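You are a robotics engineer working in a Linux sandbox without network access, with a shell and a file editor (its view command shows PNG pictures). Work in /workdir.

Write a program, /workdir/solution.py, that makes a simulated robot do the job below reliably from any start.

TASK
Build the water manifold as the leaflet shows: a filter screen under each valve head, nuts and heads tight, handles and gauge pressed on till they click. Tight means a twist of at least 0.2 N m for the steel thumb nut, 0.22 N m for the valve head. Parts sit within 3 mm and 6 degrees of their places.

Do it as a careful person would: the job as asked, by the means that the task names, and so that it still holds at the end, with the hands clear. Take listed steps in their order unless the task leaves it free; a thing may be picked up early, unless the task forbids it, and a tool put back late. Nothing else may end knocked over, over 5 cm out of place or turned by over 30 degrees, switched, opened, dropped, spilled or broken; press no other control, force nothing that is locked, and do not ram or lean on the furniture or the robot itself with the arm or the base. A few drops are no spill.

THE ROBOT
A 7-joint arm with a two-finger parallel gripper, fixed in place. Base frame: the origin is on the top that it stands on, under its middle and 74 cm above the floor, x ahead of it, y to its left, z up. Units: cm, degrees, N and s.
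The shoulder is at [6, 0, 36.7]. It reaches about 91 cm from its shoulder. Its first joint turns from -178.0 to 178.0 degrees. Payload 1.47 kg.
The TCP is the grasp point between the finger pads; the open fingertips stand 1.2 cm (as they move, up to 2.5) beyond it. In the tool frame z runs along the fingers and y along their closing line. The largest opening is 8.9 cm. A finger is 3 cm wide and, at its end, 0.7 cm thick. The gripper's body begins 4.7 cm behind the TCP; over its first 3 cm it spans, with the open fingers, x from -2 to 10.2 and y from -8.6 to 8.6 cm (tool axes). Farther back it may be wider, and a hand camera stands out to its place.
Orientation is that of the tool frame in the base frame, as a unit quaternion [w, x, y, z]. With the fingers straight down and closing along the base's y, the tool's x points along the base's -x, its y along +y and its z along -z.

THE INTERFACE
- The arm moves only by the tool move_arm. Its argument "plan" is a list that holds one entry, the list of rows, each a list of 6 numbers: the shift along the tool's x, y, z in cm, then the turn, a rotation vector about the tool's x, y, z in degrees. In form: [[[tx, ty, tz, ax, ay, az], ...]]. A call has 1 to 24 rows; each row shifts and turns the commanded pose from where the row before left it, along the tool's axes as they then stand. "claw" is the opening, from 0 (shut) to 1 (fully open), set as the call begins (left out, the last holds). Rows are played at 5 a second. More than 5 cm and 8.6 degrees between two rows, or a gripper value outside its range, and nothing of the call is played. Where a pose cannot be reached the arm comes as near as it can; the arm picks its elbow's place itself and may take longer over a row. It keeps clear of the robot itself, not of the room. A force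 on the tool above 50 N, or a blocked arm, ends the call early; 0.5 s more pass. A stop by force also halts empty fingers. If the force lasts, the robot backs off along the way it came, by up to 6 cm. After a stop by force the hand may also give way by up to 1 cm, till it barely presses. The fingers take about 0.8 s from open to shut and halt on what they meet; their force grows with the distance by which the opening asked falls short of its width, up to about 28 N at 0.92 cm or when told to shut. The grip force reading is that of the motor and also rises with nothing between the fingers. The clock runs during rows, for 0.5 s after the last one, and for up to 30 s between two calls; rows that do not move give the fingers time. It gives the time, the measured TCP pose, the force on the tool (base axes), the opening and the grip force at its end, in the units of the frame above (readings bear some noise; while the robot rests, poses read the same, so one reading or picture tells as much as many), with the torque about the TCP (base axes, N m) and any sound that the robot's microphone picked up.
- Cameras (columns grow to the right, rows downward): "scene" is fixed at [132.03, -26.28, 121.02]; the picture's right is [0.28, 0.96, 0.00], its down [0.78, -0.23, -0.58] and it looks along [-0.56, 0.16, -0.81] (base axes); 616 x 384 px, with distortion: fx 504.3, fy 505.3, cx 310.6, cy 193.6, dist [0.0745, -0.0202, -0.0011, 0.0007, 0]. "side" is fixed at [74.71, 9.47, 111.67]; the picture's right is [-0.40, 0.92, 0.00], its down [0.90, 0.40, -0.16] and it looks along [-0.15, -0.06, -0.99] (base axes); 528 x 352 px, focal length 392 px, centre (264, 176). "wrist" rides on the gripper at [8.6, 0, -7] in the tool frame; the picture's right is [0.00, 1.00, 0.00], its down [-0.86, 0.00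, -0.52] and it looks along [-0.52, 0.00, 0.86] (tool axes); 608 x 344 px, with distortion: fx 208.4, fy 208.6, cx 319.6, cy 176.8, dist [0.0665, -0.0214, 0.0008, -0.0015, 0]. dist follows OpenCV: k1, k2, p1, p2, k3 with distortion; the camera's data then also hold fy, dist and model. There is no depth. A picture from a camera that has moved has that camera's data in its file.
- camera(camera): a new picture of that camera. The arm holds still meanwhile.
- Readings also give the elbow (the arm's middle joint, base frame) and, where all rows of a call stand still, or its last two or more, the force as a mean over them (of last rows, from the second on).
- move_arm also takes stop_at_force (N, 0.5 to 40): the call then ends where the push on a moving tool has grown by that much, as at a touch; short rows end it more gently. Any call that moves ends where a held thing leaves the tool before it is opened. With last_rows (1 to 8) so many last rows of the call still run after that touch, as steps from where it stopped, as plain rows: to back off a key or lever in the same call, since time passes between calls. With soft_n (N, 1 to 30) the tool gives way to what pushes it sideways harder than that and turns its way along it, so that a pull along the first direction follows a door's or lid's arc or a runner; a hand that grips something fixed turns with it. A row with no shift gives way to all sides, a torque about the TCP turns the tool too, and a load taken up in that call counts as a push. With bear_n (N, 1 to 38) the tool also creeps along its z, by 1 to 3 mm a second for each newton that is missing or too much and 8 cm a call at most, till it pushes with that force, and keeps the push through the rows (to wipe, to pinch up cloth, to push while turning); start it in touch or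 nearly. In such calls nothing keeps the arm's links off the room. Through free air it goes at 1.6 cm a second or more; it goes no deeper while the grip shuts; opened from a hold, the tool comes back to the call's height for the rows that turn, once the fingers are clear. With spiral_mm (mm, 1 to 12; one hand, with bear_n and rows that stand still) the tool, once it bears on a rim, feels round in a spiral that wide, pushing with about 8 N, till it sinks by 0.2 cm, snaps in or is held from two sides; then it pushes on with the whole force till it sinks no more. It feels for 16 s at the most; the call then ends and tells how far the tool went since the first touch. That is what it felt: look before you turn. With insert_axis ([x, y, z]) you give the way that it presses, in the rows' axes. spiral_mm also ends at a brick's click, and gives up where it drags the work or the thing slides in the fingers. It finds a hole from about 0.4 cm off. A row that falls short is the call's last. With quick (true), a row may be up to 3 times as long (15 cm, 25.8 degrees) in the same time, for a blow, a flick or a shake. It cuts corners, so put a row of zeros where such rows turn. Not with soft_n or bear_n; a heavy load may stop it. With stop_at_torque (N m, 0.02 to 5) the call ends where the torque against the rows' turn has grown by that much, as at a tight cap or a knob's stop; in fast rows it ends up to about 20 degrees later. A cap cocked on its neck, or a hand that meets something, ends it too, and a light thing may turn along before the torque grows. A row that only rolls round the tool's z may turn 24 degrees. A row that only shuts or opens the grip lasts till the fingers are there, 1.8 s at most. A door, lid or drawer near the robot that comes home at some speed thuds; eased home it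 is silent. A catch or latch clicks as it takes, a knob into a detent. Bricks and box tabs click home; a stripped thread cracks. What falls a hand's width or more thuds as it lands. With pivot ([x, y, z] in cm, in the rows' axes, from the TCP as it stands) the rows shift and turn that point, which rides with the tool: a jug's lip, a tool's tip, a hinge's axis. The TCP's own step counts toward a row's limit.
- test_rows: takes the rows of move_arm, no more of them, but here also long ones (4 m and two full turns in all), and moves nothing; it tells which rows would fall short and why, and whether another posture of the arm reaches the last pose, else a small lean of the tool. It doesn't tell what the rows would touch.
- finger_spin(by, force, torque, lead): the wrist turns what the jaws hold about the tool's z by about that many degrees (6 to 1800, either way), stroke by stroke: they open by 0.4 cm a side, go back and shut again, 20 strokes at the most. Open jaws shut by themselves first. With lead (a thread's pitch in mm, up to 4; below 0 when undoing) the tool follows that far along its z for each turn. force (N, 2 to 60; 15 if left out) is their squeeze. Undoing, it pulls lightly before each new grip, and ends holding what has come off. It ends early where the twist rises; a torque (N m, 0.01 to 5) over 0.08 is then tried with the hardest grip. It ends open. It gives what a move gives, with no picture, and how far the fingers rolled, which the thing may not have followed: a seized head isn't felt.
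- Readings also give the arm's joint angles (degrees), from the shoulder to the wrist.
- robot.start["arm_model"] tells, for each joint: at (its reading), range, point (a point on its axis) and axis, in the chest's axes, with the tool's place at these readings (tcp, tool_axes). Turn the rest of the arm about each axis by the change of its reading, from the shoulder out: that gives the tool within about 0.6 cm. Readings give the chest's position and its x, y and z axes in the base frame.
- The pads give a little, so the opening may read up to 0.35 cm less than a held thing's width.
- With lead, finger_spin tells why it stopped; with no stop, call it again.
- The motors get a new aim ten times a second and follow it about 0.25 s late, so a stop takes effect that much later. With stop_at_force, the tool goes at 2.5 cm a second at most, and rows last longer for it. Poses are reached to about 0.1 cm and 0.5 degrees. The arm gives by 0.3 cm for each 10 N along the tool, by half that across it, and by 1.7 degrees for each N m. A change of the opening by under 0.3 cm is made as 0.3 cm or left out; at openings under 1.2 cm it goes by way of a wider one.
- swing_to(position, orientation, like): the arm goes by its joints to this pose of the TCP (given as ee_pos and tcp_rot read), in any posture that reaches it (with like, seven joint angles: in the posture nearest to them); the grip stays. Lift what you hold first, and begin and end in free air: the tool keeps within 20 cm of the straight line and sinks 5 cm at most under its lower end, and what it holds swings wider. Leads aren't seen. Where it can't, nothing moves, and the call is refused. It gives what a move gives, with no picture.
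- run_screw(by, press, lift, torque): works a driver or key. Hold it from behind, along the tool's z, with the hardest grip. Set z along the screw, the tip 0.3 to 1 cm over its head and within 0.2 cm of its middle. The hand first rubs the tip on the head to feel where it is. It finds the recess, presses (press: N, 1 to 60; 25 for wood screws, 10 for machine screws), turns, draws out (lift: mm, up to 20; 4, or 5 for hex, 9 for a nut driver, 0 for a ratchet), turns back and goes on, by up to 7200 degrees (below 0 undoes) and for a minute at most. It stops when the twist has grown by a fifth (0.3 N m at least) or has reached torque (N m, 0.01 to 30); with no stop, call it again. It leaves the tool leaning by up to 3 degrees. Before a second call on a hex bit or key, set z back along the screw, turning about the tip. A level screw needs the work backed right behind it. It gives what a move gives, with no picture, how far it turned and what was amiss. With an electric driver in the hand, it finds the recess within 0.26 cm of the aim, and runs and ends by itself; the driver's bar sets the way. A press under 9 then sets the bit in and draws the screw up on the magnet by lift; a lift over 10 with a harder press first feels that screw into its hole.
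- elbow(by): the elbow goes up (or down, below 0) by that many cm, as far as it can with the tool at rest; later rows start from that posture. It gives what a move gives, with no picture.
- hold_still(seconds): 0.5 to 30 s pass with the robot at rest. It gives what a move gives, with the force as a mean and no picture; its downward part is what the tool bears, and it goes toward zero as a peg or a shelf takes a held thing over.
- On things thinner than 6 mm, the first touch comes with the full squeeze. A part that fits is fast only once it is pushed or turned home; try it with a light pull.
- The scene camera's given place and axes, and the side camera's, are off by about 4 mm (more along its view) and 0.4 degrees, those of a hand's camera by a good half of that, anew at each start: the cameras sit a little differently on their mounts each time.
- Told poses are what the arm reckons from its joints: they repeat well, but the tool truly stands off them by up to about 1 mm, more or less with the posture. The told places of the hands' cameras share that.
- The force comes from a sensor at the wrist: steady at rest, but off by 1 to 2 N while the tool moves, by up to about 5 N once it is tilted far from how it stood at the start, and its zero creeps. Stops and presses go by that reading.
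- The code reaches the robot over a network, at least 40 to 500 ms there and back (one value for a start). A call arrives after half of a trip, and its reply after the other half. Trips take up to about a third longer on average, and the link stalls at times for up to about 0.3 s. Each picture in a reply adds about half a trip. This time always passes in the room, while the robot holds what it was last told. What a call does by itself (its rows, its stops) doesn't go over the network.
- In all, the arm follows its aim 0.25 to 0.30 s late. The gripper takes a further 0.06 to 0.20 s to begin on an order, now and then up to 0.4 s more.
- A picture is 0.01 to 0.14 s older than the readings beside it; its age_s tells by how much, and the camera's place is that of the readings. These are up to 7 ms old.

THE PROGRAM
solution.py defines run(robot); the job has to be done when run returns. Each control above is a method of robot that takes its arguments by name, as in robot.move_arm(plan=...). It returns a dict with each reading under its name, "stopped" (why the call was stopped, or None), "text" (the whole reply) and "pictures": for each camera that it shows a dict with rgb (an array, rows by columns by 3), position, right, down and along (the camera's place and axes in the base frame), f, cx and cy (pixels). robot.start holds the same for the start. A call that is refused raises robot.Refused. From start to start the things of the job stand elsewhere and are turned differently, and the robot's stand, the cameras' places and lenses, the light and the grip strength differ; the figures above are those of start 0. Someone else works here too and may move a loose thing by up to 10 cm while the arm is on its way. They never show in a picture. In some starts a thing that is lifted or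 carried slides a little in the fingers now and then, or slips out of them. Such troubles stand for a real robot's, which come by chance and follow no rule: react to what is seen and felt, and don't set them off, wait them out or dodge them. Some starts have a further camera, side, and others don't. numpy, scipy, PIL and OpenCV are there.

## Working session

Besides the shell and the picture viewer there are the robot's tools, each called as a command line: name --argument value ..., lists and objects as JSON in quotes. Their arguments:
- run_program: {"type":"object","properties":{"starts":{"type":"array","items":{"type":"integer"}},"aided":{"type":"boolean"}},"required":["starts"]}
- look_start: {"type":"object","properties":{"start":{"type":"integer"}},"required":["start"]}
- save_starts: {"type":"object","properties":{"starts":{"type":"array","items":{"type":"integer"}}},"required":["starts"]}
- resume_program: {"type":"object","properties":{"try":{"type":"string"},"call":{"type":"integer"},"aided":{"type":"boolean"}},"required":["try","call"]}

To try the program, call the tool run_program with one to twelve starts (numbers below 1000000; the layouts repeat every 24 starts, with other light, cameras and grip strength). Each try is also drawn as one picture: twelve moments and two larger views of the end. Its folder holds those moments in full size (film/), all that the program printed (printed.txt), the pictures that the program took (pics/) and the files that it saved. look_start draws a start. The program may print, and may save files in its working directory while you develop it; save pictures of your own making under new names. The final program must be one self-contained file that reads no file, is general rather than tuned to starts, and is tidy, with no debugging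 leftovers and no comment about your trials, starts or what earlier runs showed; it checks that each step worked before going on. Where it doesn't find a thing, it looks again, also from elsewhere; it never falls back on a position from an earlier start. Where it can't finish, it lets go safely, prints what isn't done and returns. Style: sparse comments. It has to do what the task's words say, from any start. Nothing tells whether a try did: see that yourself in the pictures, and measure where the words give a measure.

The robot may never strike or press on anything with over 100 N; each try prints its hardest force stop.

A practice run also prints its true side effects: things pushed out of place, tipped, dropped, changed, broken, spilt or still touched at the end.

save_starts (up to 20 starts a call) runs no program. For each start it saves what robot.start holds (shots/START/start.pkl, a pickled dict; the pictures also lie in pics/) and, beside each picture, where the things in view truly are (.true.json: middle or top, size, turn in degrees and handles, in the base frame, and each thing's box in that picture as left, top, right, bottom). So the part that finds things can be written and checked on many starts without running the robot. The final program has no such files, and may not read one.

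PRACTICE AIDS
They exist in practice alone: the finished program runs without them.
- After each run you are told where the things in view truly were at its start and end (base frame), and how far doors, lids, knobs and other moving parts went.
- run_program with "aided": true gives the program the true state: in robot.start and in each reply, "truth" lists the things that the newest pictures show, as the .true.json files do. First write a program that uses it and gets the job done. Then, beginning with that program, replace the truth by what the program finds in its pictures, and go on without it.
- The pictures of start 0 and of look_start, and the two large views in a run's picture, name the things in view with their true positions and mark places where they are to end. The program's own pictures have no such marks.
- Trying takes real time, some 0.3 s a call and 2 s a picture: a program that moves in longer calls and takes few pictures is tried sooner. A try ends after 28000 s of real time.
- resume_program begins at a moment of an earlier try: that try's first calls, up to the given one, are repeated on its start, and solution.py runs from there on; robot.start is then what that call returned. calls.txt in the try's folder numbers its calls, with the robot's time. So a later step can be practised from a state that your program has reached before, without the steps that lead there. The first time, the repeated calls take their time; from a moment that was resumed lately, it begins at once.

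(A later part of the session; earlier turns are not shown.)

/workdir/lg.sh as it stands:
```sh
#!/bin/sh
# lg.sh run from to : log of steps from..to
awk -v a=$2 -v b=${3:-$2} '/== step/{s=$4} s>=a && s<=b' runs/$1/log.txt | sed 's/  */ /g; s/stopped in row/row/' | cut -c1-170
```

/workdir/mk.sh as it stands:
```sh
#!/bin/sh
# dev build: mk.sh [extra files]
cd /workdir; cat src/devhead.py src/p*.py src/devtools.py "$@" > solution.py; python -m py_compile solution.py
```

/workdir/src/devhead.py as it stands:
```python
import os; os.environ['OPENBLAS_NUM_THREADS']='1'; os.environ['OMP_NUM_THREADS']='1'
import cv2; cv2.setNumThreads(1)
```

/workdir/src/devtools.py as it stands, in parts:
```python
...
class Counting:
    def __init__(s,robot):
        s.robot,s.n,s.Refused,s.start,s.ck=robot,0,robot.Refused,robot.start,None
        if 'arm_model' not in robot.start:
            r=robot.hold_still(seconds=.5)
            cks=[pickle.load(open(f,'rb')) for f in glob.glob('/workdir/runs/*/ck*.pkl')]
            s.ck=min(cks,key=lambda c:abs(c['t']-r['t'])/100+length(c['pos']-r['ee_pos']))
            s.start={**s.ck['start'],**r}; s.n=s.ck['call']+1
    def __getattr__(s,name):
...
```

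```bash
cd /workdir && cat src/p7_job.py
```

```text
# ---------------------------------------------------------------- handling the parts

class Hands:
    """Takes parts up, puts them in place and fastens them."""

    def __init__(self, robot, scene, arm, eyes, planner):
        self.robot, self.scene, self.arm, self.eyes, self.planner = robot, scene, arm, eyes, planner
        self.turned = 0  # degrees by which the part in work has been screwed on

    def check_hold(self):
        arm = self.arm
        if arm.load and (arm.opening < arm.load[0].kind.width / 2 or "left the tool" in arm.stopped):
            thing, hold = arm.load
            thing.pose, arm.load = arm.tool @ hold, None
            self.scene.forget(thing)
            raise Trouble(f"the {thing.kind.name} slipped out of the fingers")

    def go(self, joints, opening=None):
        arrived = self.arm.travel(joints, opening)
        self.check_hold()
        if not arrived:
            raise Trouble("the arm didn't get to its place")

    def rise(self, height):
        self.arm.line(shifted(self.arm.tool, height * Z), 1.5)
        self.check_hold()

    def lower(self, tool, slowly, beyond, force):
        """Goes down to a pose and beyond it, till something is in the way; tells how far above the pose it ends."""
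        arm = self.arm
        for _ in range(4):
            before = arm.tool[2, 3] - tool[2, 3]
            above, near = shifted(tool, before * Z), shifted(tool, min(slowly, before) * Z)
            way = straight(arm.tool, above) + straight(above, near, 1.5) + straight(near, shifted(tool, -beyond * Z), 0.15)
            through = arm.follow(way, stop_at_force=force)
            self.check_hold()
            short = arm.tool[2, 3] - tool[2, 3]
            say('lower', arm, short, (arm.tool - tool)[:2, 3])  #DEV
            if through or short < 0.2 or short > before - 0.15 or "blocked" in arm.stopped:
                break
        return short

    def take(self, thing, grasp):
        arm, kind = self.arm, thing.kind
        self.go(grasp.joints, grasp.opening)
        T = self.eyes.recheck(thing)
        tool, thing.pose = T @ inverse(thing.pose) @ grasp.tool, T
        thing.missed.append(tool)
        if self.lower(tool, 0.45, 0, 5) > 0.35:
            raise Trouble(f"the fingers don't get round the {kind.name}")
        if arm.stopped:
            self.rise(tip_depth(kind.width) - tip_depth(arm.opening))
        arm.grip(0)
        say('shut', arm)  #DEV
        if not -0.65 < arm.opening - kind.width < 0.5:
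            arm.grip(grasp.opening)
            raise Trouble(f"the {kind.name} doesn't sit well in the jaws")
        thing.missed.clear()
        arm.load = thing, shifted(grasp.hold, (inverse(arm.tool) @ tool)[:3, 3] * (1, 0, 1))
        self.rise(ABOVE)
        say('lifted', arm)  #DEV
        self.eyes.measure_hold(self.eyes.snap())

    def carry(self, goal):
        """Brings the load above one of the goal's poses; returns that pose and a view from there."""
        placing = self.planner.placing(*self.arm.load, goal, self.arm.joints)
        if placing is None:
            raise Trouble("the part can't be put there as it is held")
        self.go(placing.joints)
        say('carried', self.arm)  #DEV
        view = self.eyes.snap()
        self.eyes.measure_hold(view)
        return placing.pose, view

    def release(self):
        arm = self.arm
        thing, hold = arm.load
        thing.pose, arm.load = arm.tool @ hold, None
        arm.grip(thing.kind.width + 1.4)
        say('released', arm)  #DEV
        self.rise(ABOVE)

    def set_down(self, goal):
        T = self.carry(goal)[0]
        thing, hold = self.arm.load
        if self.lower(T @ inverse(hold), 0.6, 0.4, 3) > 0.8:
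            raise Trouble("something lies where the part was to be put down")
        self.release()

    def insert(self, seat):
        """Puts the load into its seat, given in the bracket's frame, and lets go of it."""
        arm, scene = self.arm, self.scene
        kind = arm.load[0].kind
        for attempt in range(4):
            T, view = self.carry(self.planner.seat_goal(kind, scene.bracket @ seat))
            seen = self.eyes.align([view], T[:3, 3], [(kind.shape, arm.tool @ arm.load[1])])
            if self.enter(seen @ inverse(scene.bracket) @ T, attempt > 0):
                return self.release()
            self.rise(3)
        raise Trouble(f"the {kind.name} doesn't go into its seat")

    def enter(self, T, feel):
        """Lowers the load to this pose, feeling for the seat if it catches on the rim; tells whether it went in."""
        arm = self.arm
        thing, hold = arm.load
        kind, tool = thing.kind, T @ inverse(hold)
        depth = kind.rim - T[2, 3]
        beyond, allowed = 0.4, min(depth / 2, 0.35)
        if kind is SCREENS:
            beyond = np.clip(apply(tool, fingertips(kind.width))[:, 2].min() - 7.05, 0, 0.8)
        short = self.lower(tool, depth + 0.5, beyond, 8 if kind in (HOT, COLD) else 3)
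        if short > depth + 0.5:
            return False
        if kind.thread or short > allowed:
            before, short = short, self.bear(tool, soft_n=1)
            if allowed < short < before - 0.25:
                short = self.bear(tool, soft_n=1)
        if short > allowed + 0.1 * bool(kind.thread) or kind.thread and feel:
            short = self.bear(tool, spiral_mm=4)
        return self.start_thread() if kind.thread else short < allowed

    def bear(self, tool, **options):
        arm = self.arm
        arm.play([STILL] * 7, bear_n=6, insert_axis=(-arm.tool[2, :3]).tolist(), **options)
        self.check_hold()
        say('bear %s' % options, arm, (arm.tool - tool)[:3, 3], angle(arm.tool[:3, 2], tool[:3, 2]))  #DEV
        return arm.tool[2, 3] - tool[2, 3]

    def start_thread(self):
        """Turns the load onto its thread; tells whether it then resists a light pull."""
        arm = self.arm
        axis = pose((arm.tool @ arm.load[1])[:3, 3])
        turns = [axis @ flat_pose(0, 0, 0, -a) @ inverse(axis) @ arm.tool for a in np.linspace(0, 180, 23)[1:]]
        arm.follow(turns, bear_n=4, stop_at_torque=0.15)
        self.check_hold()
        say('turned', arm)  #DEV
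        self.turned, height = 180, arm.tool[2, 3]
        arm.line(shifted(arm.tool, 0.9 * Z), 0.08, stop_at_force=6)
        self.check_hold()
        say('pulled', arm, arm.tool[2, 3] - height)  #DEV
        return arm.tool[2, 3] < height + 0.4

    def hover(self, thing, opening):
        """Goes above a seated part, the fingers straight down."""
        kind = thing.kind
        hold = inverse(pose((0, 0, kind.band[0] + tip_depth(kind.width)), downward(0)))
        goal = Goal(np.array([flat_pose(*thing.pose[:3, 3], yaw) for yaw in YAWS]), 0, False)
        placing = self.planner.placing(thing, hold, goal, self.arm.joints)
        if placing is None:
            raise Trouble(f"the hand has no room over the {kind.name}")
        self.go(placing.joints, opening)
        return (placing.pose @ inverse(hold))[:3, :3]

    def tighten(self, thing, seat):
        arm, kind = self.arm, thing.kind
        rotation = self.hover(thing, kind.width + 1.4)
        seen = self.eyes.confirm(thing, seat)
        if self.lower(pose(seen[:3, 3] + (kind.band[0] + tip_depth(kind.width)) * Z, rotation), 0.3, 0, 5) > 0.3:
            raise Trouble(f"the fingers don't get round the {kind.name}")
        whole = 3600 * (kind.entered - kind.home) / kind.thread.lead
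        hold = inverse(arm.tool) @ seen
        for _ in range(6):
            reply = arm.read(self.robot.finger_spin(by=720, lead=kind.thread.lead, torque=kind.thread.torque))
            say('spin', arm)  #DEV
            self.turned += reply["fingers rolled"]
            if arm.stopped or self.turned > 1.3 * whole:
                break
        tight = "torque asked for" in arm.stopped
        if tight and self.turned > 0.6 * whole:
            arm.grip(kind.width + 1.4)
            return self.rise(ABOVE)
        if tight or not arm.stopped:
            self.unscrew(thing, hold)
        if not arm.load:
            arm.grip(kind.width + 1.4)
        raise Trouble(f"the {kind.name} didn't run down its thread and come tight")

    def unscrew(self, thing, hold):
        """Turns the part between the fingers back till it comes off."""
        arm, kind = self.arm, thing.kind
        for _ in range(5):
            reply = arm.read(self.robot.finger_spin(by=-720, lead=-kind.thread.lead))
            say('unspin', arm, reply['stopped'])  #DEV
            self.turned = max(0, self.turned - abs(reply["fingers rolled"]))
            if arm.opening < kind.width + 0.2:
                arm.load, self.turned = (thing, hold), 0
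            if arm.load or arm.stopped:
                break

    def press(self, thing, seat, clicks):
        """Pushes on the part's rim with the fingertips, harder and harder, till it clicks."""
        arm, kind = self.arm, thing.kind
        opening = 2.6 if kind is GAUGES else 1.6
        rotation = self.hover(thing, opening)
        centre = self.eyes.confirm(thing, seat)[:3, 3]
        self.lower(pose(centre + (kind.band[1] + tip_depth(opening)) * Z, rotation), 0.6, 0.6, 3)
        rest = arm.force
        for _ in range(14):
            sideways, missing = (arm.force - rest) * (1, 1, 0), 44 - (arm.force - rest)[2]
            if arm.clicks > clicks or missing < 2:
                break
            arm.line(shifted(arm.tool, sideways / 150 - min(0.25, missing / 30) * Z), 0.13)
            say('press', arm)  #DEV
        self.rise(3.5)
        if arm.clicks == clicks:
            raise Trouble(f"the {kind.name} didn't click")

    def recover(self):
        """Gets the hand empty and clear of everything."""
        arm = self.arm
        for tilt in (0, 0, 0) if arm.load and arm.load[0].kind.long else (0, 90, -90, 0, 180):
            with contextlib.suppress(Trouble):
                self.rise(np.clip(16 - arm.tool[2, 3], 0, 4 if arm.load else 8))
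                if not arm.load:
                    return
                return self.set_down(self.planner.rest_goal(arm.load[0], tilt, 0))
        raise Hopeless("the part in the hand can't be put down")

    def withdraw(self):
        """Lowers what may still be held till it rests, lets go and takes the hand up."""
        arm = self.arm
        with contextlib.suppress(Trouble):
            if arm.load:
                self.lower(shifted(arm.tool, -arm.tool[2, 3] * Z), 15, 0, 3)
                self.release()
        arm.travel(arm.raised(arm.joints, 16))


# ---------------------------------------------------------------- the job

PORTS = [(x, y) for y in (BAR_Y, -BAR_Y) for x in (PORT_X, -PORT_X)]
STEPS = ([(HOT, 0, BAR_Y), (COLD, 0, -BAR_Y)]
         + [(kind, x, 0) for kind in (CLAMPS, NUTS) for x in (STUD_X, -STUD_X)]
         + [(kind, x, y) for kind in (SCREENS, HEADS) for x, y in PORTS]
         + [(REDS if y > 0 else BLUES, x, y) for x, y in PORTS]
         + [(GAUGES, 0, -BAR_Y)])


class Job:
    def __init__(self, robot):
        self.scene = Scene()
        self.arm = Arm(robot, self.scene)
        self.eyes = Eyes(robot, self.arm, self.scene)
        self.planner = Planner(self.arm, self.scene)
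        self.hands = Hands(robot, self.scene, self.arm, self.eyes, self.planner)

    def seat(self, kind, x, y):
        """A seat in the bracket's frame; ports go with their bar as it lies."""
        if y and not kind.long:
            bar, = self.scene.of(HOT if y > 0 else COLD)
            x, y, _ = apply(inverse(self.scene.bracket) @ bar.pose, (x, 0, PORT_TOP))
        return flat_pose(x, y, 0, 90 * (kind is CLAMPS))

    def mount(self, kind, seat):
        scene, hands, clicks = self.scene, self.hands, self.arm.clicks
        hands.turned, brought = 0, False
        probe(self, kind, seat)  #DEV
        for _ in range(10):
            thing = None
            try:
                thing = brought and self.eyes.examine(kind, seat) or self.eyes.locate(kind)
                if not sits(kind, inverse(scene.bracket @ seat) @ thing.pose):
                    grasp = self.planner.plan(thing, scene.bracket @ seat)
                    note('  plan', grasp.cost, 'final' if grasp.goal.final else angle(grasp.goal.poses[0][:3, 2], Z), 'tilt', angle(grasp.tool[:3, 2], -Z), 'open', grasp.opening, 'at', apply(inverse(scene.bracket), thing.pose[:3, 3]), angle(thing.pose[:3, 2], Z))  #DEV
                    hands.take(thing, grasp)
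                    if not grasp.goal.final:
                        hands.set_down(grasp.goal)
                        continue
                    brought = True
                    hands.insert(seat)
                    fault(self, kind, seat)  #DEV
                if kind.thread:
                    hands.tighten(thing, seat)
                elif kind in (REDS, BLUES, GAUGES):
                    hands.press(thing, seat, clicks)
                thing.pose[2, 3] = kind.home
                self.eyes.confirm(thing, seat)
                thing.fitted = True
                return
            except Trouble as trouble:
                print(f"Trying again: {trouble}")
                say('TROUBLE ' + str(trouble), self.arm)  #DEV
                if thing:
                    thing.failures += 1
                hands.recover()
                if isinstance(trouble, Displaced):
                    self.eyes.refind_bracket()
        raise Hopeless(f"the {kind.name} can't be fitted")


def run(robot):
    robot = Counting(robot)  #DEV
    job, steps = Job(robot), list(STEPS)
    try:
        resumed(job, steps)  #DEV
        job.eyes.survey()
        while steps:
            kind, x, y = steps[0]
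            checkpoint(job, steps)  #DEV
            job.mount(kind, job.seat(kind, x, y))
            print(f"Fitted: {kind.name}")
            del steps[0]
    except (Hopeless, robot.Refused) as reason:
        print(f"Stopping: {reason}")
    finally:
        job.hands.withdraw()
        print("Not done: " + ", ".join(kind.name for kind, _, _ in steps) if steps else "The manifold is built.")
        say('END %d left' % len(steps), job.arm)  #DEV
```

```bash
cd /workdir && cat src/p5_look.py
```

```text
# ---------------------------------------------------------------- looking

def joint_time(a, b):
    """About the seconds that the arm takes between postures."""
    return (np.abs(a - b) / np.array([25, 25, 40, 35, 43, 43, 43])).max(-1)


def awkwardness(joints):
    elbow, twist, bend, roll = joints[:, 3:].T
    near_limits = ramp(np.abs(roll), 135, 170) + 1.5 * ramp(-elbow, -55, -33) + ramp(-bend, 68, 88)
    return np.abs(twist) / 70 + near_limits + 0.4 * ramp(-np.abs(bend), -18, -5)


def downward(yaw):
    return turn(Z, yaw) @ frame(-Z, X)


def in_sight(view, shape, T, others):
    sight = view.eye - T[:3, 3]
    if length(sight) > 36 or unit(sight)[2] < 0.55 or not view.shows(view.project(T[:3, 3])):
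        return False
    whole = shape.visible_edges(apply(inverse(T), view.eye), 1.5 / view.scale(T[:3, 3]))[0]
    return len(outline(view, shape, T, others)[0]) > 0.65 * len(whole)


class Eyes:
    """Takes pictures and keeps the scene up to date."""

    def __init__(self, robot, arm, scene):
        self.robot, self.arm, self.scene = robot, arm, scene
        self.mount_error = np.eye(4)
        self.clarity = 0  # the share of a true outline that this camera shows

    def snap(self):
        reply = self.robot.camera(camera="wrist")
        view = View(reply["pictures"]["wrist"], self.arm.tool, self.arm.opening)
        view.pose = view.told @ self.mount_error
        keep_view(self, view, reply)  #DEV
        return view

    def go_to_any(self, tools, costs):
        joints, usable = self.arm.kin.postures(tools)
        costs = np.asarray(costs) + joint_time(joints, self.arm.joints) + 1.5 * awkwardness(joints)
        opening = None if self.arm.load else WIDEST
        free = (i for i in np.argsort(costs) if usable[i] and self.arm.room(joints[i], WIDEST) > 2.2)
        return any(self.arm.travel(joints[i], opening) for i in itertools.islice(free, 4))

    def look_at(self, point, reach, slant=0, side=None, skip=()):
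        """A picture from about this far and this slant, if wanted from a given side; none if out of reach."""
        tools, costs = [], []
        around = point + level_grid([-1, 1], [-1, 1], 0).reshape(-1, 3)
        bodies = [(shape, inverse(T)) for shape, T in self.scene.near(point, 12, skip) + self.scene.furniture()]
        for lean, bearing in [(0, 0), *itertools.product((15, 30, 45), range(0, 360, 45))]:
            tilt = turn(turn(Z, bearing) @ Y, lean)
            eye = point + reach * tilt @ Z
            hidden = np.any([shape.hides(apply(back, eye), apply(back, around)) for shape, back in bodies], 0).mean()
            aside = 0 if side is None else abs(wrap(bearing - side)) / 30 if lean else 4
            for back, yaw in itertools.product((0, 5, 11), range(0, 360, 30)):
                tools.append(pose(eye + back * tilt @ Z, tilt @ downward(yaw)) @ inverse(CAMERA_MOUNT))
                costs.append(abs(lean - slant) / 8 + angle(tools[-1][:3, 2], -Z) / 40 + aside + back / 3 + 8 * hidden)
        return [self.snap()] if self.go_to_any(tools, costs) else []

    def search_bracket(self, views):
        """The bracket's rough pose, from these views or else from new ones, and the views."""
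        bracket = spot_bracket(views)
        for bearing in (-45, 0, 45, 90, -90):
            if bracket is not None:
                break
            place = SHOULDER + turn(Z, bearing) @ [45, 0, 0]
            if self.go_to_any([pose(place, downward(bearing + a)) for a in (-90, 0, 90)], 0):
                views = [View(self.robot.camera(camera="scene")["pictures"]["scene"]), self.snap()] + views[:3]
                bracket = spot_bracket(views[:2])
        if bracket is None:
            raise Hopeless("the bracket is nowhere to be seen")
        return bracket, views

    def circle_bracket(self, far_views):
        """Views of the bracket from above with the hand turned different ways; finds the leaflet on the way."""
        scene, views = self.scene, []
        bearing, way = heading(scene.bracket[:3, 3] - SHOULDER), np.copysign(1, -self.arm.joints[6])
        for height, yaw in ((34, 120), (17, 90), (17, 0), (17, -90)):
            if len(views) < 2:
                scene.leaflet = find_leaflet(far_views + views, scene.bench, scene.leaflet)
            tools = [pose(apply(scene.bracket, (0, -y, height + up)), downward(bearing + way * yaw))
                     for y in (2, 7, 12) for up in (0, 5, 10)]
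            if self.go_to_any(tools, 3 * np.arange(len(tools))):
                views.append(self.snap())
        return views

    def survey(self):
        """Finds the bracket, calibrates the hand camera on it and looks for the parts."""
        arm, scene = self.arm, self.scene
        arm.line(shifted(arm.tool, max(0, 35 - arm.tool[2, 3]) * Z), 4.5)
        at_start = [View(p) for name, p in self.robot.start["pictures"].items() if name != "wrist"]
        for at_hand in (at_start, [], []):
            scene.bracket, far_views = self.search_bracket(at_hand)
            scene.bench = scene.bracket
            views = self.circle_bracket(far_views)
            if len(views) > 2:
                self.mount_error, bracket = calibrate(views, place_bracket(views[:2], [scene.bracket]))
                shares = [support([v], BRACKET, bracket, scene.furniture()) for v in views]
                note('calibrated', np.array(shares))  #DEV
                if min(shares) > 0.3:
                    break
        else:
            raise Hopeless("the bracket can't be seen well from above")
        self.clarity = np.mean(shares)
        scene.bench = scene.bracket = bracket
        scene.leaflet = find_leaflet(far_views + views, bracket, scene.leaflet)
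        views += self.sweep(27)
        scene.leaflet = find_leaflet(views, bracket, scene.leaflet)
        find_missing(views, scene)

    def sweep(self, reach, slant=0):
        places = ((20, 8), (38, 2), (42, -14), (20, -18), (0, -20), (-20, -18), (-38, -12), (-38, 6), (-18, 10))
        return [v for x, y in places for v in self.look_at(apply(self.scene.bench, (x, y, 6)), reach - 4, slant)]

    def review(self, views):
        """Forgets the loose things that these views fail to show where they were."""
        scene = self.scene
        for thing in [t for t in scene.things if not t.fitted]:
            shape, T = thing.kind.shape, thing.pose
            others = scene.near(T[:3, 3], shape.radius + 10, (thing,)) + scene.furniture()
            seeing = [v for v in views if in_sight(v, shape, T, others)]
            if seeing and support(seeing, shape, T, others) < 0.1:
                note('   forget', thing.kind.name, T[:3, 3], support(seeing, shape, T, others))  #DEV
                scene.forget(thing)

    def inspect(self, thing):
        """Looks closely at a thing and corrects its kind and pose; tells whether it is there."""
        scene, point = self.scene, thing.pose[:3, 3]
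        family = next(f for f in FAMILIES if thing.kind in f)
        reach = 23 if thing.kind.long else 17
        views = self.look_at(point, reach, 15, skip=(thing,))
        if not views:
            thing.failures += 1
            raise Trouble(f"the {thing.kind.name} can't be looked at")
        side = heading(views[0].eye - point)
        best = NOTHING
        for turns in ((150,), (-90, 70)):
            for by in turns:
                views += self.look_at(point, reach, 33, side + by, (thing,))
            scene.things.remove(thing)
            self.review(views)
            sightings = [Sighting(v, scene) for v in views]
            spot = np.r_[point[:2], scene.ground(point[None])]
            kinds = [k for k in family if len(scene.of(k)) < k.count or not all(t.fitted for t in scene.of(k))]
            best = max((recognise(sightings, scene, k, spot, [thing.pose] * (k is thing.kind)) for k in kinds), key=merit)
            scene.things.append(thing)
            if best.support > SURE - 0.05 or best.support < 0.12:
                break
        note('   inspect', thing.kind.name, len(views), best.merit, best.support, best.kind and best.kind.name, best.kind and versus(best.pose))  #DEV
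        if best.support < LIKELY:
            scene.forget(thing)
            find_missing(views, scene, [family], LIKELY + 0.08, 4)
            return False
        thing.kind, thing.pose = best.kind, scene.settled(best.kind, best.pose)
        find_missing(views, scene, least=SURE - 0.08, tries=2)
        return True

    def search(self, kind, effort):
        """Looks for a part of this kind: first round where one was last seen, then everywhere."""
        scene = self.scene
        family = next(f for f in FAMILIES if kind in f)
        note('   search', kind.name, effort)  #DEV
        if effort == 0 and kind in scene.last_seen:
            centre = scene.last_seen[kind] * (1, 1, 0) + 5 * Z
            views = [v for side in (0, 120, 240) for v in self.look_at(centre + turn(Z, side) @ (6, 0, 0), 23, 15, side)]
        else:
            views = self.sweep(24 + 4 * (effort % 3), 15 * (effort % 2))
            views += [v for x in (-8, 8) for v in self.look_at(apply(scene.bracket, (x, 0, 12)), 17)]
        self.review(views)
        find_missing(views, scene, [family])
        for spot in likely_spots([Sighting(v, scene) for v in views], scene, kind)[:2 + effort]:
            if scene.loose(kind):
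                break
            closer = [v for side in (0, 180) for v in self.look_at(spot + 1.5 * Z, 17, 20, side + 60 * effort)]
            find_missing(closer, scene, [family], tries=3)

    def locate(self, kind):
        """A loose part of this kind, freshly seen from close by."""
        efforts = iter(range(4))
        for _ in range(12):
            if not self.scene.loose(kind):
                if (effort := next(efforts, None)) is None:
                    break
                self.search(kind, effort)
                continue
            thing = min(self.scene.loose(kind), key=lambda t: (t.failures, distance(t.pose, self.arm.tool)))
            if self.inspect(thing) and thing.kind is kind:
                return thing
        raise Hopeless(f"no {kind.name} is to be found")

    def examine(self, kind, seat):
        """The part that has come to lie in or on a seat, as seen from three sides; None if the seat is empty."""
        scene, shape = self.scene, kind.shape
        place = scene.bracket @ seat @ pose(kind.entered * Z)
        former = [t for t in scene.loose(kind) if distance(t.pose, place) < 2.5]
        views = [v for side in (0, 120, 240) for v in self.look_at(place[:3, 3], 17 + 6 * kind.long, 30, side, former)]
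        if not views:
            raise Trouble(f"the seat of the {kind.name} can't be looked at")
        seen = self.align(views, place[:3, 3], [(shape, place)])
        for thing in former:
            scene.forget(thing)
        others = scene.near(place[:3, 3], shape.radius + 8)
        starts = [seen @ seat @ flat_pose(0, 0, z, yaw) for z in np.linspace(kind.home, kind.rim, 3) for yaw in kind.yaws]
        fits = [(refit(views, shape, T, others, cm=0.2, degrees=20), 1) for T in starts]
        fits += [(fit(views, shape, functools.partial(nudged, T), [0.1, 0.1, 0.1, 1e-3, 1e-3, 0.2], others), 1.15)
                 for T in starts]
        T = max(fits, key=lambda f: f[1] * support(views, shape, f[0], others))[0]
        note('   examine', kind.name, len(views), support(views, shape, T, others), (inverse(seen @ seat) @ T)[:3, 3], angle(T[:3, 2], Z), versus(T))  #DEV
        if support(views, shape, T, others) < 0.3 or self.port_empty(views, kind, T):
            return None
        scene.things.append(Thing(kind, scene.bracket @ inverse(seen) @ T))
        return scene.things[-1]

    def port_empty(self, views, kind, T):
        """A bare port has much the outline of a screen in it, but not its white top."""
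        top = T[:3, 3] + 1.3 * T[:3, 2] + level_grid(*[(-0.3, 0, 0.3)] * 2, 0)
        colours = [sample(mat_colours(v, self.scene.bench), v.project(top)) for v in views]
        return kind is SCREENS and paint_match(np.array(colours), "white").mean() < 0.5

    def recheck(self, thing):
        """The thing's pose as seen from here, if it is still in its place."""
        view, shape = self.snap(), thing.kind.shape
        others = self.scene.near(thing.pose[:3, 3], shape.radius + 8, (thing,))
        slack = [0.3, 0.3, 0.02 if thing.kind.long else 1e-4]
        T = fit([view], shape, sliding(thing.pose), slack, others)
        note('   recheck', twist_between(thing.pose, T)[:3], support([view], shape, T, others), versus(T))  #DEV
        if support([view], shape, T, others) < LIKELY:
            raise Trouble(f"the {thing.kind.name} isn't where it was")
        return T

    def measure_hold(self, view):
        """Corrects the load's pose in the fingers where the view shows that it has slid."""
        arm = self.arm
        thing, hold = arm.load
        shape, expected = thing.kind.shape, arm.tool @ hold
        marks = edge_support(view, shape, expected)

        def slid(start, x):
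            across, along, pitch = start + x
            return arm.tool @ nudged(hold, np.array([across, 0, along, 0, pitch, 0]))

        def gain(T):
            found = edge_support(view, shape, T)
            return (found.sum() - marks.sum()) / max(len(found), len(marks), 1)

        starts = [(0, 0, 0), *itertools.product((-0.6, 0, 0.6), (-0.4, 0.4, 1), [0]), (0, 0, -0.2), (0, 0, 0.2)]
        fits = [fit([view], shape, functools.partial(slid, start), [0.4, 0.4, 0.1]) for start in starts]
        best = max(fits, key=lambda T: gain(T) + 0.06 * (T is fits[0]))
        pixels = length(view.project(apply(best, shape.corners)) - view.project(apply(expected, shape.corners)))
        slip = twist_between(hold, inverse(arm.tool) @ best)  #DEV
        note('   hold', gain(best) > 0.08 and pixels.mean() > 1.6, 'slip', slip[[0, 2]], np.degrees(slip[4]), 'sup', marks.mean(), gain(best), 'px', pixels.mean(), 'true', versus(arm.tool @ hold, arm.tool))  #DEV
        if gain(best) > 0.08 and pixels.mean() > 1.6:
            arm.load = thing, inverse(arm.tool) @ best

    def align(self, views, point, others):
        """The bracket's pose as these views show it round a point."""
        scene = self.scene
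        shape = scene.assembly(point)
        T = fit(views, shape, functools.partial(nudged, scene.bracket), [0.3, 0.3, 0.1, 1e-4, 1e-4, 0.004], others)
        note('   align', twist_between(scene.bracket, T)[:3], support(views, shape, T, others))  #DEV
        if support(views, shape, T, others) < 0.6 * self.clarity or distance(T, scene.bracket) > 0.4:
            raise Displaced("the bracket isn't where it was")
        return T

    def refind_bracket(self):
        """Looks for the bracket, with what is fitted to it, round its former place."""
        scene = self.scene
        centre = apply(scene.bracket, MAT_TOP * Z)
        views = [v for side in (0, 120, 240) for v in self.look_at(centre + 8 * Z, 24, 15, side)]
        shape = scene.assembly(centre + 30 * Z)
        bare = Scene()
        bare.bench, bare.leaflet = scene.bench, scene.leaflet
        marks = Shape(*(s for s in shape.solids if s.colour in ("steel", "black", "brass")))
        patch = Patch([Sighting(v, bare) for v in views], Kind("bracket", marks, 1, "pale", []), centre, 14)
        if patch.views:
            turned = (scene.bracket @ flat_pose(0, 0, 0, yaw) for yaw in range(-80, 81, 4))
            rough = max(map(patch.best_shift, turned), key=operator.itemgetter(0))[1]
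            close = place_bracket(views, [scene.bracket, rough], shape)
            scene.move_bracket(fit(views, shape, sliding(close), [0.5, 0.5, 0.05]))
            note('   refound', (inverse(scene.bench) @ scene.bracket)[:3, 3], support(views, shape, scene.bracket))  #DEV

    def confirm(self, thing, seat):
        """Checks in a picture that a part sits in its seat; returns its pose as seen from here."""
        scene, kind, view = self.scene, thing.kind, self.snap()
        place = seat @ pose(np.clip(thing.pose[2, 3], kind.home, kind.entered) * Z)
        seen = self.align([view], thing.pose[:3, 3], [(kind.shape, scene.bracket @ place)])
        others = scene.near(thing.pose[:3, 3], kind.shape.radius + 8, (thing,))
        fits = [fit([view], kind.shape, sliding(seen @ place @ flat_pose(0, 0, 0, yaw)), [0.3, 0.3, 0.2], others)
                for yaw in kind.yaws]
        share, T = max(((support([view], kind.shape, T, others), T) for T in fits), key=lambda pair: pair[0])
        note('   confirm', share, (inverse(seen @ seat) @ T)[:3, 3], heading((inverse(seen @ seat) @ T)[:3, 0]), versus(T))  #DEV
        if share < 0.25 or self.port_empty([view], kind, T) or not sits(kind, inverse(seen @ seat) @ T):
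            raise Trouble(f"the {kind.name} doesn't sit in its place")
        thing.pose = scene.bracket @ inverse(seen) @ T
        return T


def sits(kind, T):
    """Whether a pose, taken in its seat's frame, is that of a seated part."""
    upright = abs(T[2, 2]) if kind in (CLAMPS, SCREENS) else T[2, 2]
    askew = wrap(heading(T[:3, 0]), 180 if kind is CLAMPS else 360) if kind.long else 0
    return (length(T[:2, 3]) < 0.3 and kind.home - 0.3 < T[2, 3] < kind.entered + 0.3
            and upright > np.cos(np.radians(6)) and abs(askew) < 5)
```

```bash
cd /workdir && ls runs | tail -12; ls runs/025*; cat runs/025*/log.txt | head; cat runs/025*/printed.txt | head; ./lg.sh 024_start4 10 12 | cut -c1-170 | head -70
```

```text
023_start12
023_start16
023_start18
024_start1
024_start13
024_start17
024_start19
024_start20
024_start4
024_start5
024_start7
025_start4
calls.txt
film
film.png
log.txt
pics
printed.txt
solution.py
trace.pkl
w000.pkl
w001.pkl
w002.pkl
w003.pkl
w004.pkl
  4     END 19 left t 884.7 B  F [-0.1, 0.1, -0.1] gap 8.88 
Stopping: the bracket is nowhere to be seen
Not done: hot bar, cold bar, clamp bar, clamp bar, thumb nut, thumb nut, filter screen, filter screen, filter screen, filter screen, valve head, valve head, valve head, valve head, red handle, red handle, blue handle, blue handle, gauge
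 91 == step 10 valve head (5.5, 4.4) call 273 t 846.3 wall 1321 cpu 104 mem 229 things 20
 93 inspect valve head 2 0.32 0.52 valve head e head [0.04 0.05 0.09] tilt 90/90
 93 plan 11.57 12.0 tilt 22.5 open 6.0 at [-1.12 11.88 2.71] 90.0
 94 recheck [-0. -0.02 0. ] 0.48 e head [0.04 0.07 0.09] tilt 90/90
 94 lower 0.12 [ 0.06 -0.06] t 875.1 B [-1.16 12.07 4.71] F [-0.3, 0.1, 0.3] gap 6.0 
 94 shut t 877.0 B [-1.16 12.05 4.71] F [-1.4, -0.4, 3.7] gap 3.6 
 94 lifted t 878.8 B [-1.2 12.06 9.7 ] F [0.0, -0.3, -1.0] gap 3.6 
 95 hold False slip [-0.01 -0.04] -0.23 sup 0.43 0.01 px 0.56 true e head [ 0. 0.06 -0.11] tilt 90/90
 95 carried t 887.3 B [-30.18 4.69 9.24] F [-0.2, 0.6, -0.5] gap 3.6 
 96 hold False slip [-0.01 0.01] -0.38 sup 0.49 0.0 px 0.15 true e head [-0.1 0.07 -0.04] tilt 13/12
 96 lower 0.04 [-0.02 0.03] t 891.8 B [-30.06 4.73 4.24] F [-0.3, 0.3, 1.1] gap 3.6 row 10: touch
 96 released t 893.5 B [-30.06 4.73 4.24] F [0.1, 0.4, 0.8] gap 5.04 
 98 inspect valve head 2 0.6 0.49 valve head e head [0.11 0.1 0.08] tilt 0/0
 98 plan 1.22 final tilt 0.0 open 6.0 at [-30.64 6.04 3.67] 0.0
 99 recheck [-0.01 0.09 0. ] 0.48 e head [0.11 0.01 0.03] tilt 0/0
 99 lower 0.08 [-0.09 -0.06] t 915.1 B [-30.55 6.08 4.34] F [-0.2, -0.3, -0.1] gap 6.0 
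 99 shut t 917.1 B [-30.55 6.04 4.35] F [0.6, 0.4, 0.5] gap 3.12 
 99 lifted t 918.8 B [-30.49 6.03 9.28] F [-0.1, -0.1, -1.3] gap 3.12 
100 hold False slip [0. 0.01] -0.21 sup 0.46 0.02 px 0.27 true e head [-0.05 0.1 0. ] tilt 0/0
100 carried t 922.2 B [ 5.42 4.3 14.78] F [-0.2, -0.4, -1.1] gap 3.12 
101 hold False slip [-0.06 0.05] 0.65 sup 0.44 0.0 px 0.21 true e head [-0.04 0.04 -0. ] tilt 0/0
101 align [-0.01 -0.05 -0.06] 0.54
101 lower 0.14 [ 0.01 -0.01] t 927.1 B [5.43 4.41 9.71] F [0.1, -0.5, -1.3] gap 3.12 row 11: touch
101 bear {'soft_n': 1} [-0.02 0.03 -0.17] 0.26 t 929.3 B [5.48 4.4 9.4 ] F [-0.5, 1.1, 5.9] gap 3.12 
101 turned t 934.6 B [5.5 4.43 9.32] F [0.3, 0.8, 4.0] gap 3.12 
101 pulled 0.0 t 936.3 B [5.5 4.43 9.32] F [0.8, 0.3, -0.2] gap 3.12 row 5: touch
101 released t 938.1 B [5.5 4.45 9.32] F [0.2, -0.1, -0.2] gap 4.95 
102 align [-0.02 -0.05 -0.08] 0.56
102 confirm 0.44 [ 0.04 -0. 8.64] 29.08 e head [ 0.04 -0.01 0.04] tilt 0/0
102 lower -0.04 [-0.02 -0.04] t 947.1 B [5.48 4.46 9.26] F [0.1, -0.4, 0.2] gap 4.95 
102 spin t 999.6 B [5.52 4.4 8.95] F [-0.1, -0.2, -0.2] gap 5.16 fingers rolled: 720.0
102 spin t 1047.9 B [5.99 4.62 8.78] F [0.3, -0.3, -0.2] gap 4.77 the twist at the wrist rose to the torque asked for fingers rolled: 180.0
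103 align [-0.27 0.1 -0.04] 0.23
103 confirm 0.49 [0.07 0.32 8.2 ] 18.07 e head [ 0.02 -0.02 0.04] tilt 0/0
103 TROUBLE the valve head doesn't sit in its place t 1051.0 B [ 6. 4.64 13.72] F [-0.1, -0.2, -0.2] gap 5.07 
106 align [-0.53 -0.14 -0.08] 0.56
106 examine valve head 3 0.51 [ 0.05 -0.02 8.19] 0.0 e head [ 0.06 -0.01 0.09] tilt 0/0
107 align [-0.08 0.38 -0.11] 0.25
107 confirm 0.17 [0.08 0.01 8.2 ] -5.01 e head [-0.36 -0.55 0.11] tilt 0/0
107 TROUBLE the valve head doesn't sit in its place t 1081.3 B [ 5.56 4.4 13.89] F [-0.1, -0.2, -0.3] gap 4.95 
110 align [-0.53 -0.13 -0.07] 0.56
110 examine valve head 3 0.51 [ 0.05 -0.02 8.2 ] 0.0 e head [ 0.05 -0.02 0.07] tilt 0/0
111 align [-0.06 0.38 -0.11] 0.25
111 confirm 0.17 [ 0.07 -0.01 8.2 ] 53.34 e head [-0.4 -0.56 0.11] tilt 0/0
111 TROUBLE the valve head doesn't sit in its place t 1101.2 B [ 5.45 4.34 13.97] F [-0.3, 0.1, 0.0] gap 4.95 
114 align [-0.54 -0.12 -0.08] 0.57
114 examine valve head 3 0.51 [ 0.04 -0.02 8.19] 0.0 e head [ 0.05 -0.03 0.09] tilt 0/0
115 align [-0.11 0.37 -0.11] 0.24
115 confirm 0.17 [ 0.03 -0. 8.2 ] 53.58 e head [-0.38 -0.52 0.11] tilt 0/0
115 TROUBLE the valve head doesn't sit in its place t 1118.3 B [ 5.45 4.42 13.91] F [-0.1, -0.4, -0.1] gap 4.95 
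118 align [-0.53 -0.14 -0.08] 0.56
118 examine valve head 3 0.51 [ 0.05 -0.02 8.18] 0.0 e head [ 0.04 -0.01 0.09] tilt 0/0
119 align [-0.06 0.39 -0.11] 0.25
119 confirm 0.18 [0.11 0.02 8.2 ] -5.19 e head [-0.35 -0.58 0.11] tilt 0/0
119 TROUBLE the valve head doesn't sit in its place t 1135.9 B [ 5.49 4.4 13.89] F [-0.1, -0.1, 0.0] gap 4.95 
122 align [-0.54 -0.13 -0.06] 0.56
122 examine valve head 3 0.5 [ 0.05 -0.02 8.2 ] 0.0 e head [ 0.05 -0.02 0.07] tilt 0/0
123 align [-0.07 0.41 -0.1 ] 0.25
123 confirm 0.17 [0.13 0. 8.2 ] 52.17 e head [-0.34 -0.62 0.1 ] tilt 0/0
123 TROUBLE the valve head doesn't sit in its place t 1153.4 B [ 5.51 4.35 13.92] F [-0.1, -0.4, 0.1] gap 4.95 
126 align [-0.52 -0.13 -0.08] 0.57
126 examine valve head 3 0.51 [ 0.05 -0.02 8.19] 0.0 e head [ 0.03 -0.03 0.09] tilt 0/0
127 align [-0.07 0.38 -0.13] 0.25
127 confirm 0.19 [0.09 0. 8.2 ] -5.6 e head [-0.37 -0.56 0.13] tilt 0/0
127 TROUBLE the valve head doesn't sit in its place t 1170.3 B [ 5.59 4.4 13.95] F [0.2, -0.5, 0.1] gap 4.95 
130 align [-0.53 -0.13 -0.07] 0.56
130 examine valve head 3 0.5 [ 0.05 -0.03 8.19] 0.0 e head [ 0.04 -0.02 0.08] tilt 0/0
131 align [-0.07 0.38 -0.12] 0.25
131 confirm 0.18 [0.14 0.01 8.2 ] -5.13 e head [-0.32 -0.59 0.12] tilt 0/0
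131 TROUBLE the valve head doesn't sit in its place t 1187.7 B [ 5.53 4.35 13.92] F [-0.1, -0.4, -0.3] gap 4.95 
```

```bash
cd /workdir && sed -i "s/if 'arm_model' not in robot.start:/if robot.start['t']>0:/" src/devtools.py && sed -i "s/s.start={\*\*s.ck\['start'\],\*\*r}/s.start={**s.ck['start'],**r,'arm_model':s.ck['start']['arm_model']}/" src/devtools.py && grep -n "s.start=" src/devtools.py && ./mk.sh
```

```text
12:            s.start={**s.ck['start'],**r,'arm_model':s.ck['start']['arm_model']}; s.n=s.ck['call']+1
```

resume_program --try "024_start4" --call 273 --aided true

```text
start 4: the program ran to its end; ended at 1840 s after 348 calls; force stops 0; side effects: none; picture: runs/026_start4/film.png
truly, at the start (base frame, cm): manifold bracket middle [45.2, 3.2, 4.5], turned 138.0 degrees; hot water bar middle [60.3, -23.7, 3.4], turned 138.0 degrees; cold water bar middle [67.6, -20.3, 3.4], turned 135.0 degrees; clamp bar middle [74.2, -15.4, 1.9], turned -132.0 degrees; clamp bar middle [81.6, -13.7, 1.9], turned -164.0 degrees; filter screen middle [27.7, 26.2, 2.5], turned 135.0 degrees; filter screen middle [31.7, 13.8, 2.5], turned -121.0 degrees; filter screen middle [36.8, 20.4, 2.5], turned -151.0 degrees; filter screen middle [16.9, 24.4, 2.5], turned -55.0 degrees; steel thumb nut middle [65.3, 11.4, 1.2], turned -52.0 degrees; steel thumb nut middle [65.4, -0.8, 2.1], turned -43.0 degrees; valve head middle [29.3, 41.0, 2.8], turned 113.0 degrees; valve head middle [27.2, 2.1, 2.8], turned -73.0 degrees; valve head middle [37.7, -6.7, 2.8], turned 122.0 degrees; valve head middle [17.4, 33.2, 2.8], turned 21.0 degrees; red valve handle middle [23.3, 6.4, 2.1], turned 154.0 degrees
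truly, at the end (base frame, cm): manifold bracket middle [45.2, 3.2, 4.5], turned 138.0 degrees; hot water bar middle [42.3, 0.0, 4.6], turned 138.0 degrees; cold water bar middle [48.1, 6.5, 4.6], turned 138.0 degrees; clamp bar middle [37.1, 9.6, 6.1], turned -42.0 degrees; clamp bar middle [52.6, -4.0, 6.1], turned -42.0 degrees; steel thumb nut middle [52.5, -4.1, 7.7], turned 38.0 degrees; steel thumb nut middle [37.2, 9.7, 7.7], turned -128.0 degrees; valve head middle [51.9, 2.4, 8.2], turned -89.0 degrees; valve head middle [46.0, -4.1, 8.2], turned -23.0 degrees; valve head middle [37.8, 3.2, 8.2], turned -85.0 degrees; valve head middle [43.7, 9.7, 8.2], turned -69.0 degrees; red valve handle middle [37.8, 3.2, 10.5], turned 123.0 degrees; red valve handle middle [46.0, -4.1, 10.5], turned 108.0 degrees; blue valve handle middle [43.7, 9.7, 10.5], turned 33.0 degrees; blue valve handle middle [51.9, 2.4, 10.5], turned -101.0 degrees; pressure gauge middle [47.8, 6.1, 7.5], turned -15.0 degrees
Fitted: valve head
Fitted: valve head
Fitted: valve head
Fitted: valve head
Fitted: red handle
Fitted: red handle
Fitted: blue handle
Fitted: blue handle
Fitted: gauge
The manifold is built.
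```

```bash
cd /workdir; ./lg.sh 026_start4 10 11 | cut -c1-170 | sed -n 24,50p; grep -c TROUBLE runs/026_start4/log.txt
```

```text
 9 bear {'soft_n': 1} [-0.03 0.07 -0.17] 0.11 t 930.7 B [5.51 4.32 9.4 ] F [-2.6, 0.4, 9.0] gap 3.12 
 9 turned t 936.5 B [5.51 4.46 9.3 ] F [1.1, 1.9, 5.3] gap 3.12 
 9 pulled 0.0 t 938.2 B [5.51 4.46 9.3 ] F [4.5, 2.6, -3.8] gap 3.12 row 5: touch
 9 released t 940.8 B [5.51 4.46 9.3 ] F [0.2, -0.1, -0.1] gap 4.95 
 10 align [-0.05 -0.05 -0.09] 0.56
 10 confirm 0.45 [ 0.04 -0.01 8.65] 28.67 e head [0.06 0.07 0.04] tilt 0/0
 10 lower -0.01 [-0.04 -0.01] t 949.8 B [5.54 4.45 9.29] F [0.2, -0.1, -0.2] gap 4.95 
 10 spin t 1002.7 B [5.58 4.37 8.95] F [0.0, -0.2, 0.1] gap 5.16 fingers rolled: 720.0
 10 spin t 1028.9 B [5.45 4.4 8.85] F [-0.2, -0.2, -0.1] gap 4.77 the twist at the wrist rose to the torque asked for fingers rolled: 191.0
 11 align [-0.07 -0.06 -0.07] 0.58
 11 confirm 0.5 [ 0.06 -0.01 8.2 ] 16.99 e head [ 0.1 -0.02 0.07] tilt 0/0
 11 == step 11 valve head (-5.5, 4.4) call 325 t 1032.0 wall 311 cpu 9 mem 175 things 20
 13 inspect valve head 2 1.44 0.53 valve head e head [0.01 0.06 0.08] tilt 90/90
 13 plan 16.83 90.0 tilt 16.73 open 6.0 at [12.62 12.44 2.72] 90.0
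 14 recheck [-0.04 0.05 0. ] 0.47 e head [0.04 0.02 0.08] tilt 90/90
 14 lower -0.0 [0.01 0.03] t 1054.9 B [11.62 11.63 4.67] F [-0.2, -0.7, 0.0] gap 5.97 
 14 shut t 1056.9 B [11.68 11.69 4.76] F [-1.5, -0.1, 4.0] gap 3.39 
 14 lifted t 1058.6 B [11.58 11.64 9.66] F [-0.2, -0.4, -1.8] gap 3.15 
 15 hold True slip [0.01 0.16] 0.02 sup 0.3 0.1 px 1.98 true e head [-0.09 0.02 0.14] tilt 90/90
 15 carried t 1067.5 B [-31.02 9.18 10.08] F [-0.1, -0.3, -1.2] gap 3.15 
 16 hold False slip [-0.02 0.08] 0.63 sup 0.36 0.01 px 0.64 true e head [ 0.04 -0.05 0.03] tilt 90/90
 16 lower 0.22 [-0.02 0.08] t 1071.6 B [-30.87 9.13 5.25] F [-0.4, 0.1, -0.4] gap 3.15 row 9: touch
 16 lower 0.22 [ 0.02 -0. ] t 1073.2 B [-30.95 9.16 5.25] F [-0.2, 0.1, 0.0] gap 3.15 row 4: touch
 16 released t 1074.9 B [-30.95 9.16 5.25] F [-0.3, -0.3, -0.2] gap 5.01 
 18 inspect valve head 2 0.47 0.59 valve head e head [ 0.07 0.04 -0.03] tilt 108/110
 18 plan 13.71 12.0 tilt 34.78 open 6.0 at [-30.19 7.57 2.63] 109.78
 19 recheck [ 0.05 -0.06 0. ] 0.44 e head [ 0.02 0.1 -0.03] tilt 108/110
0
```

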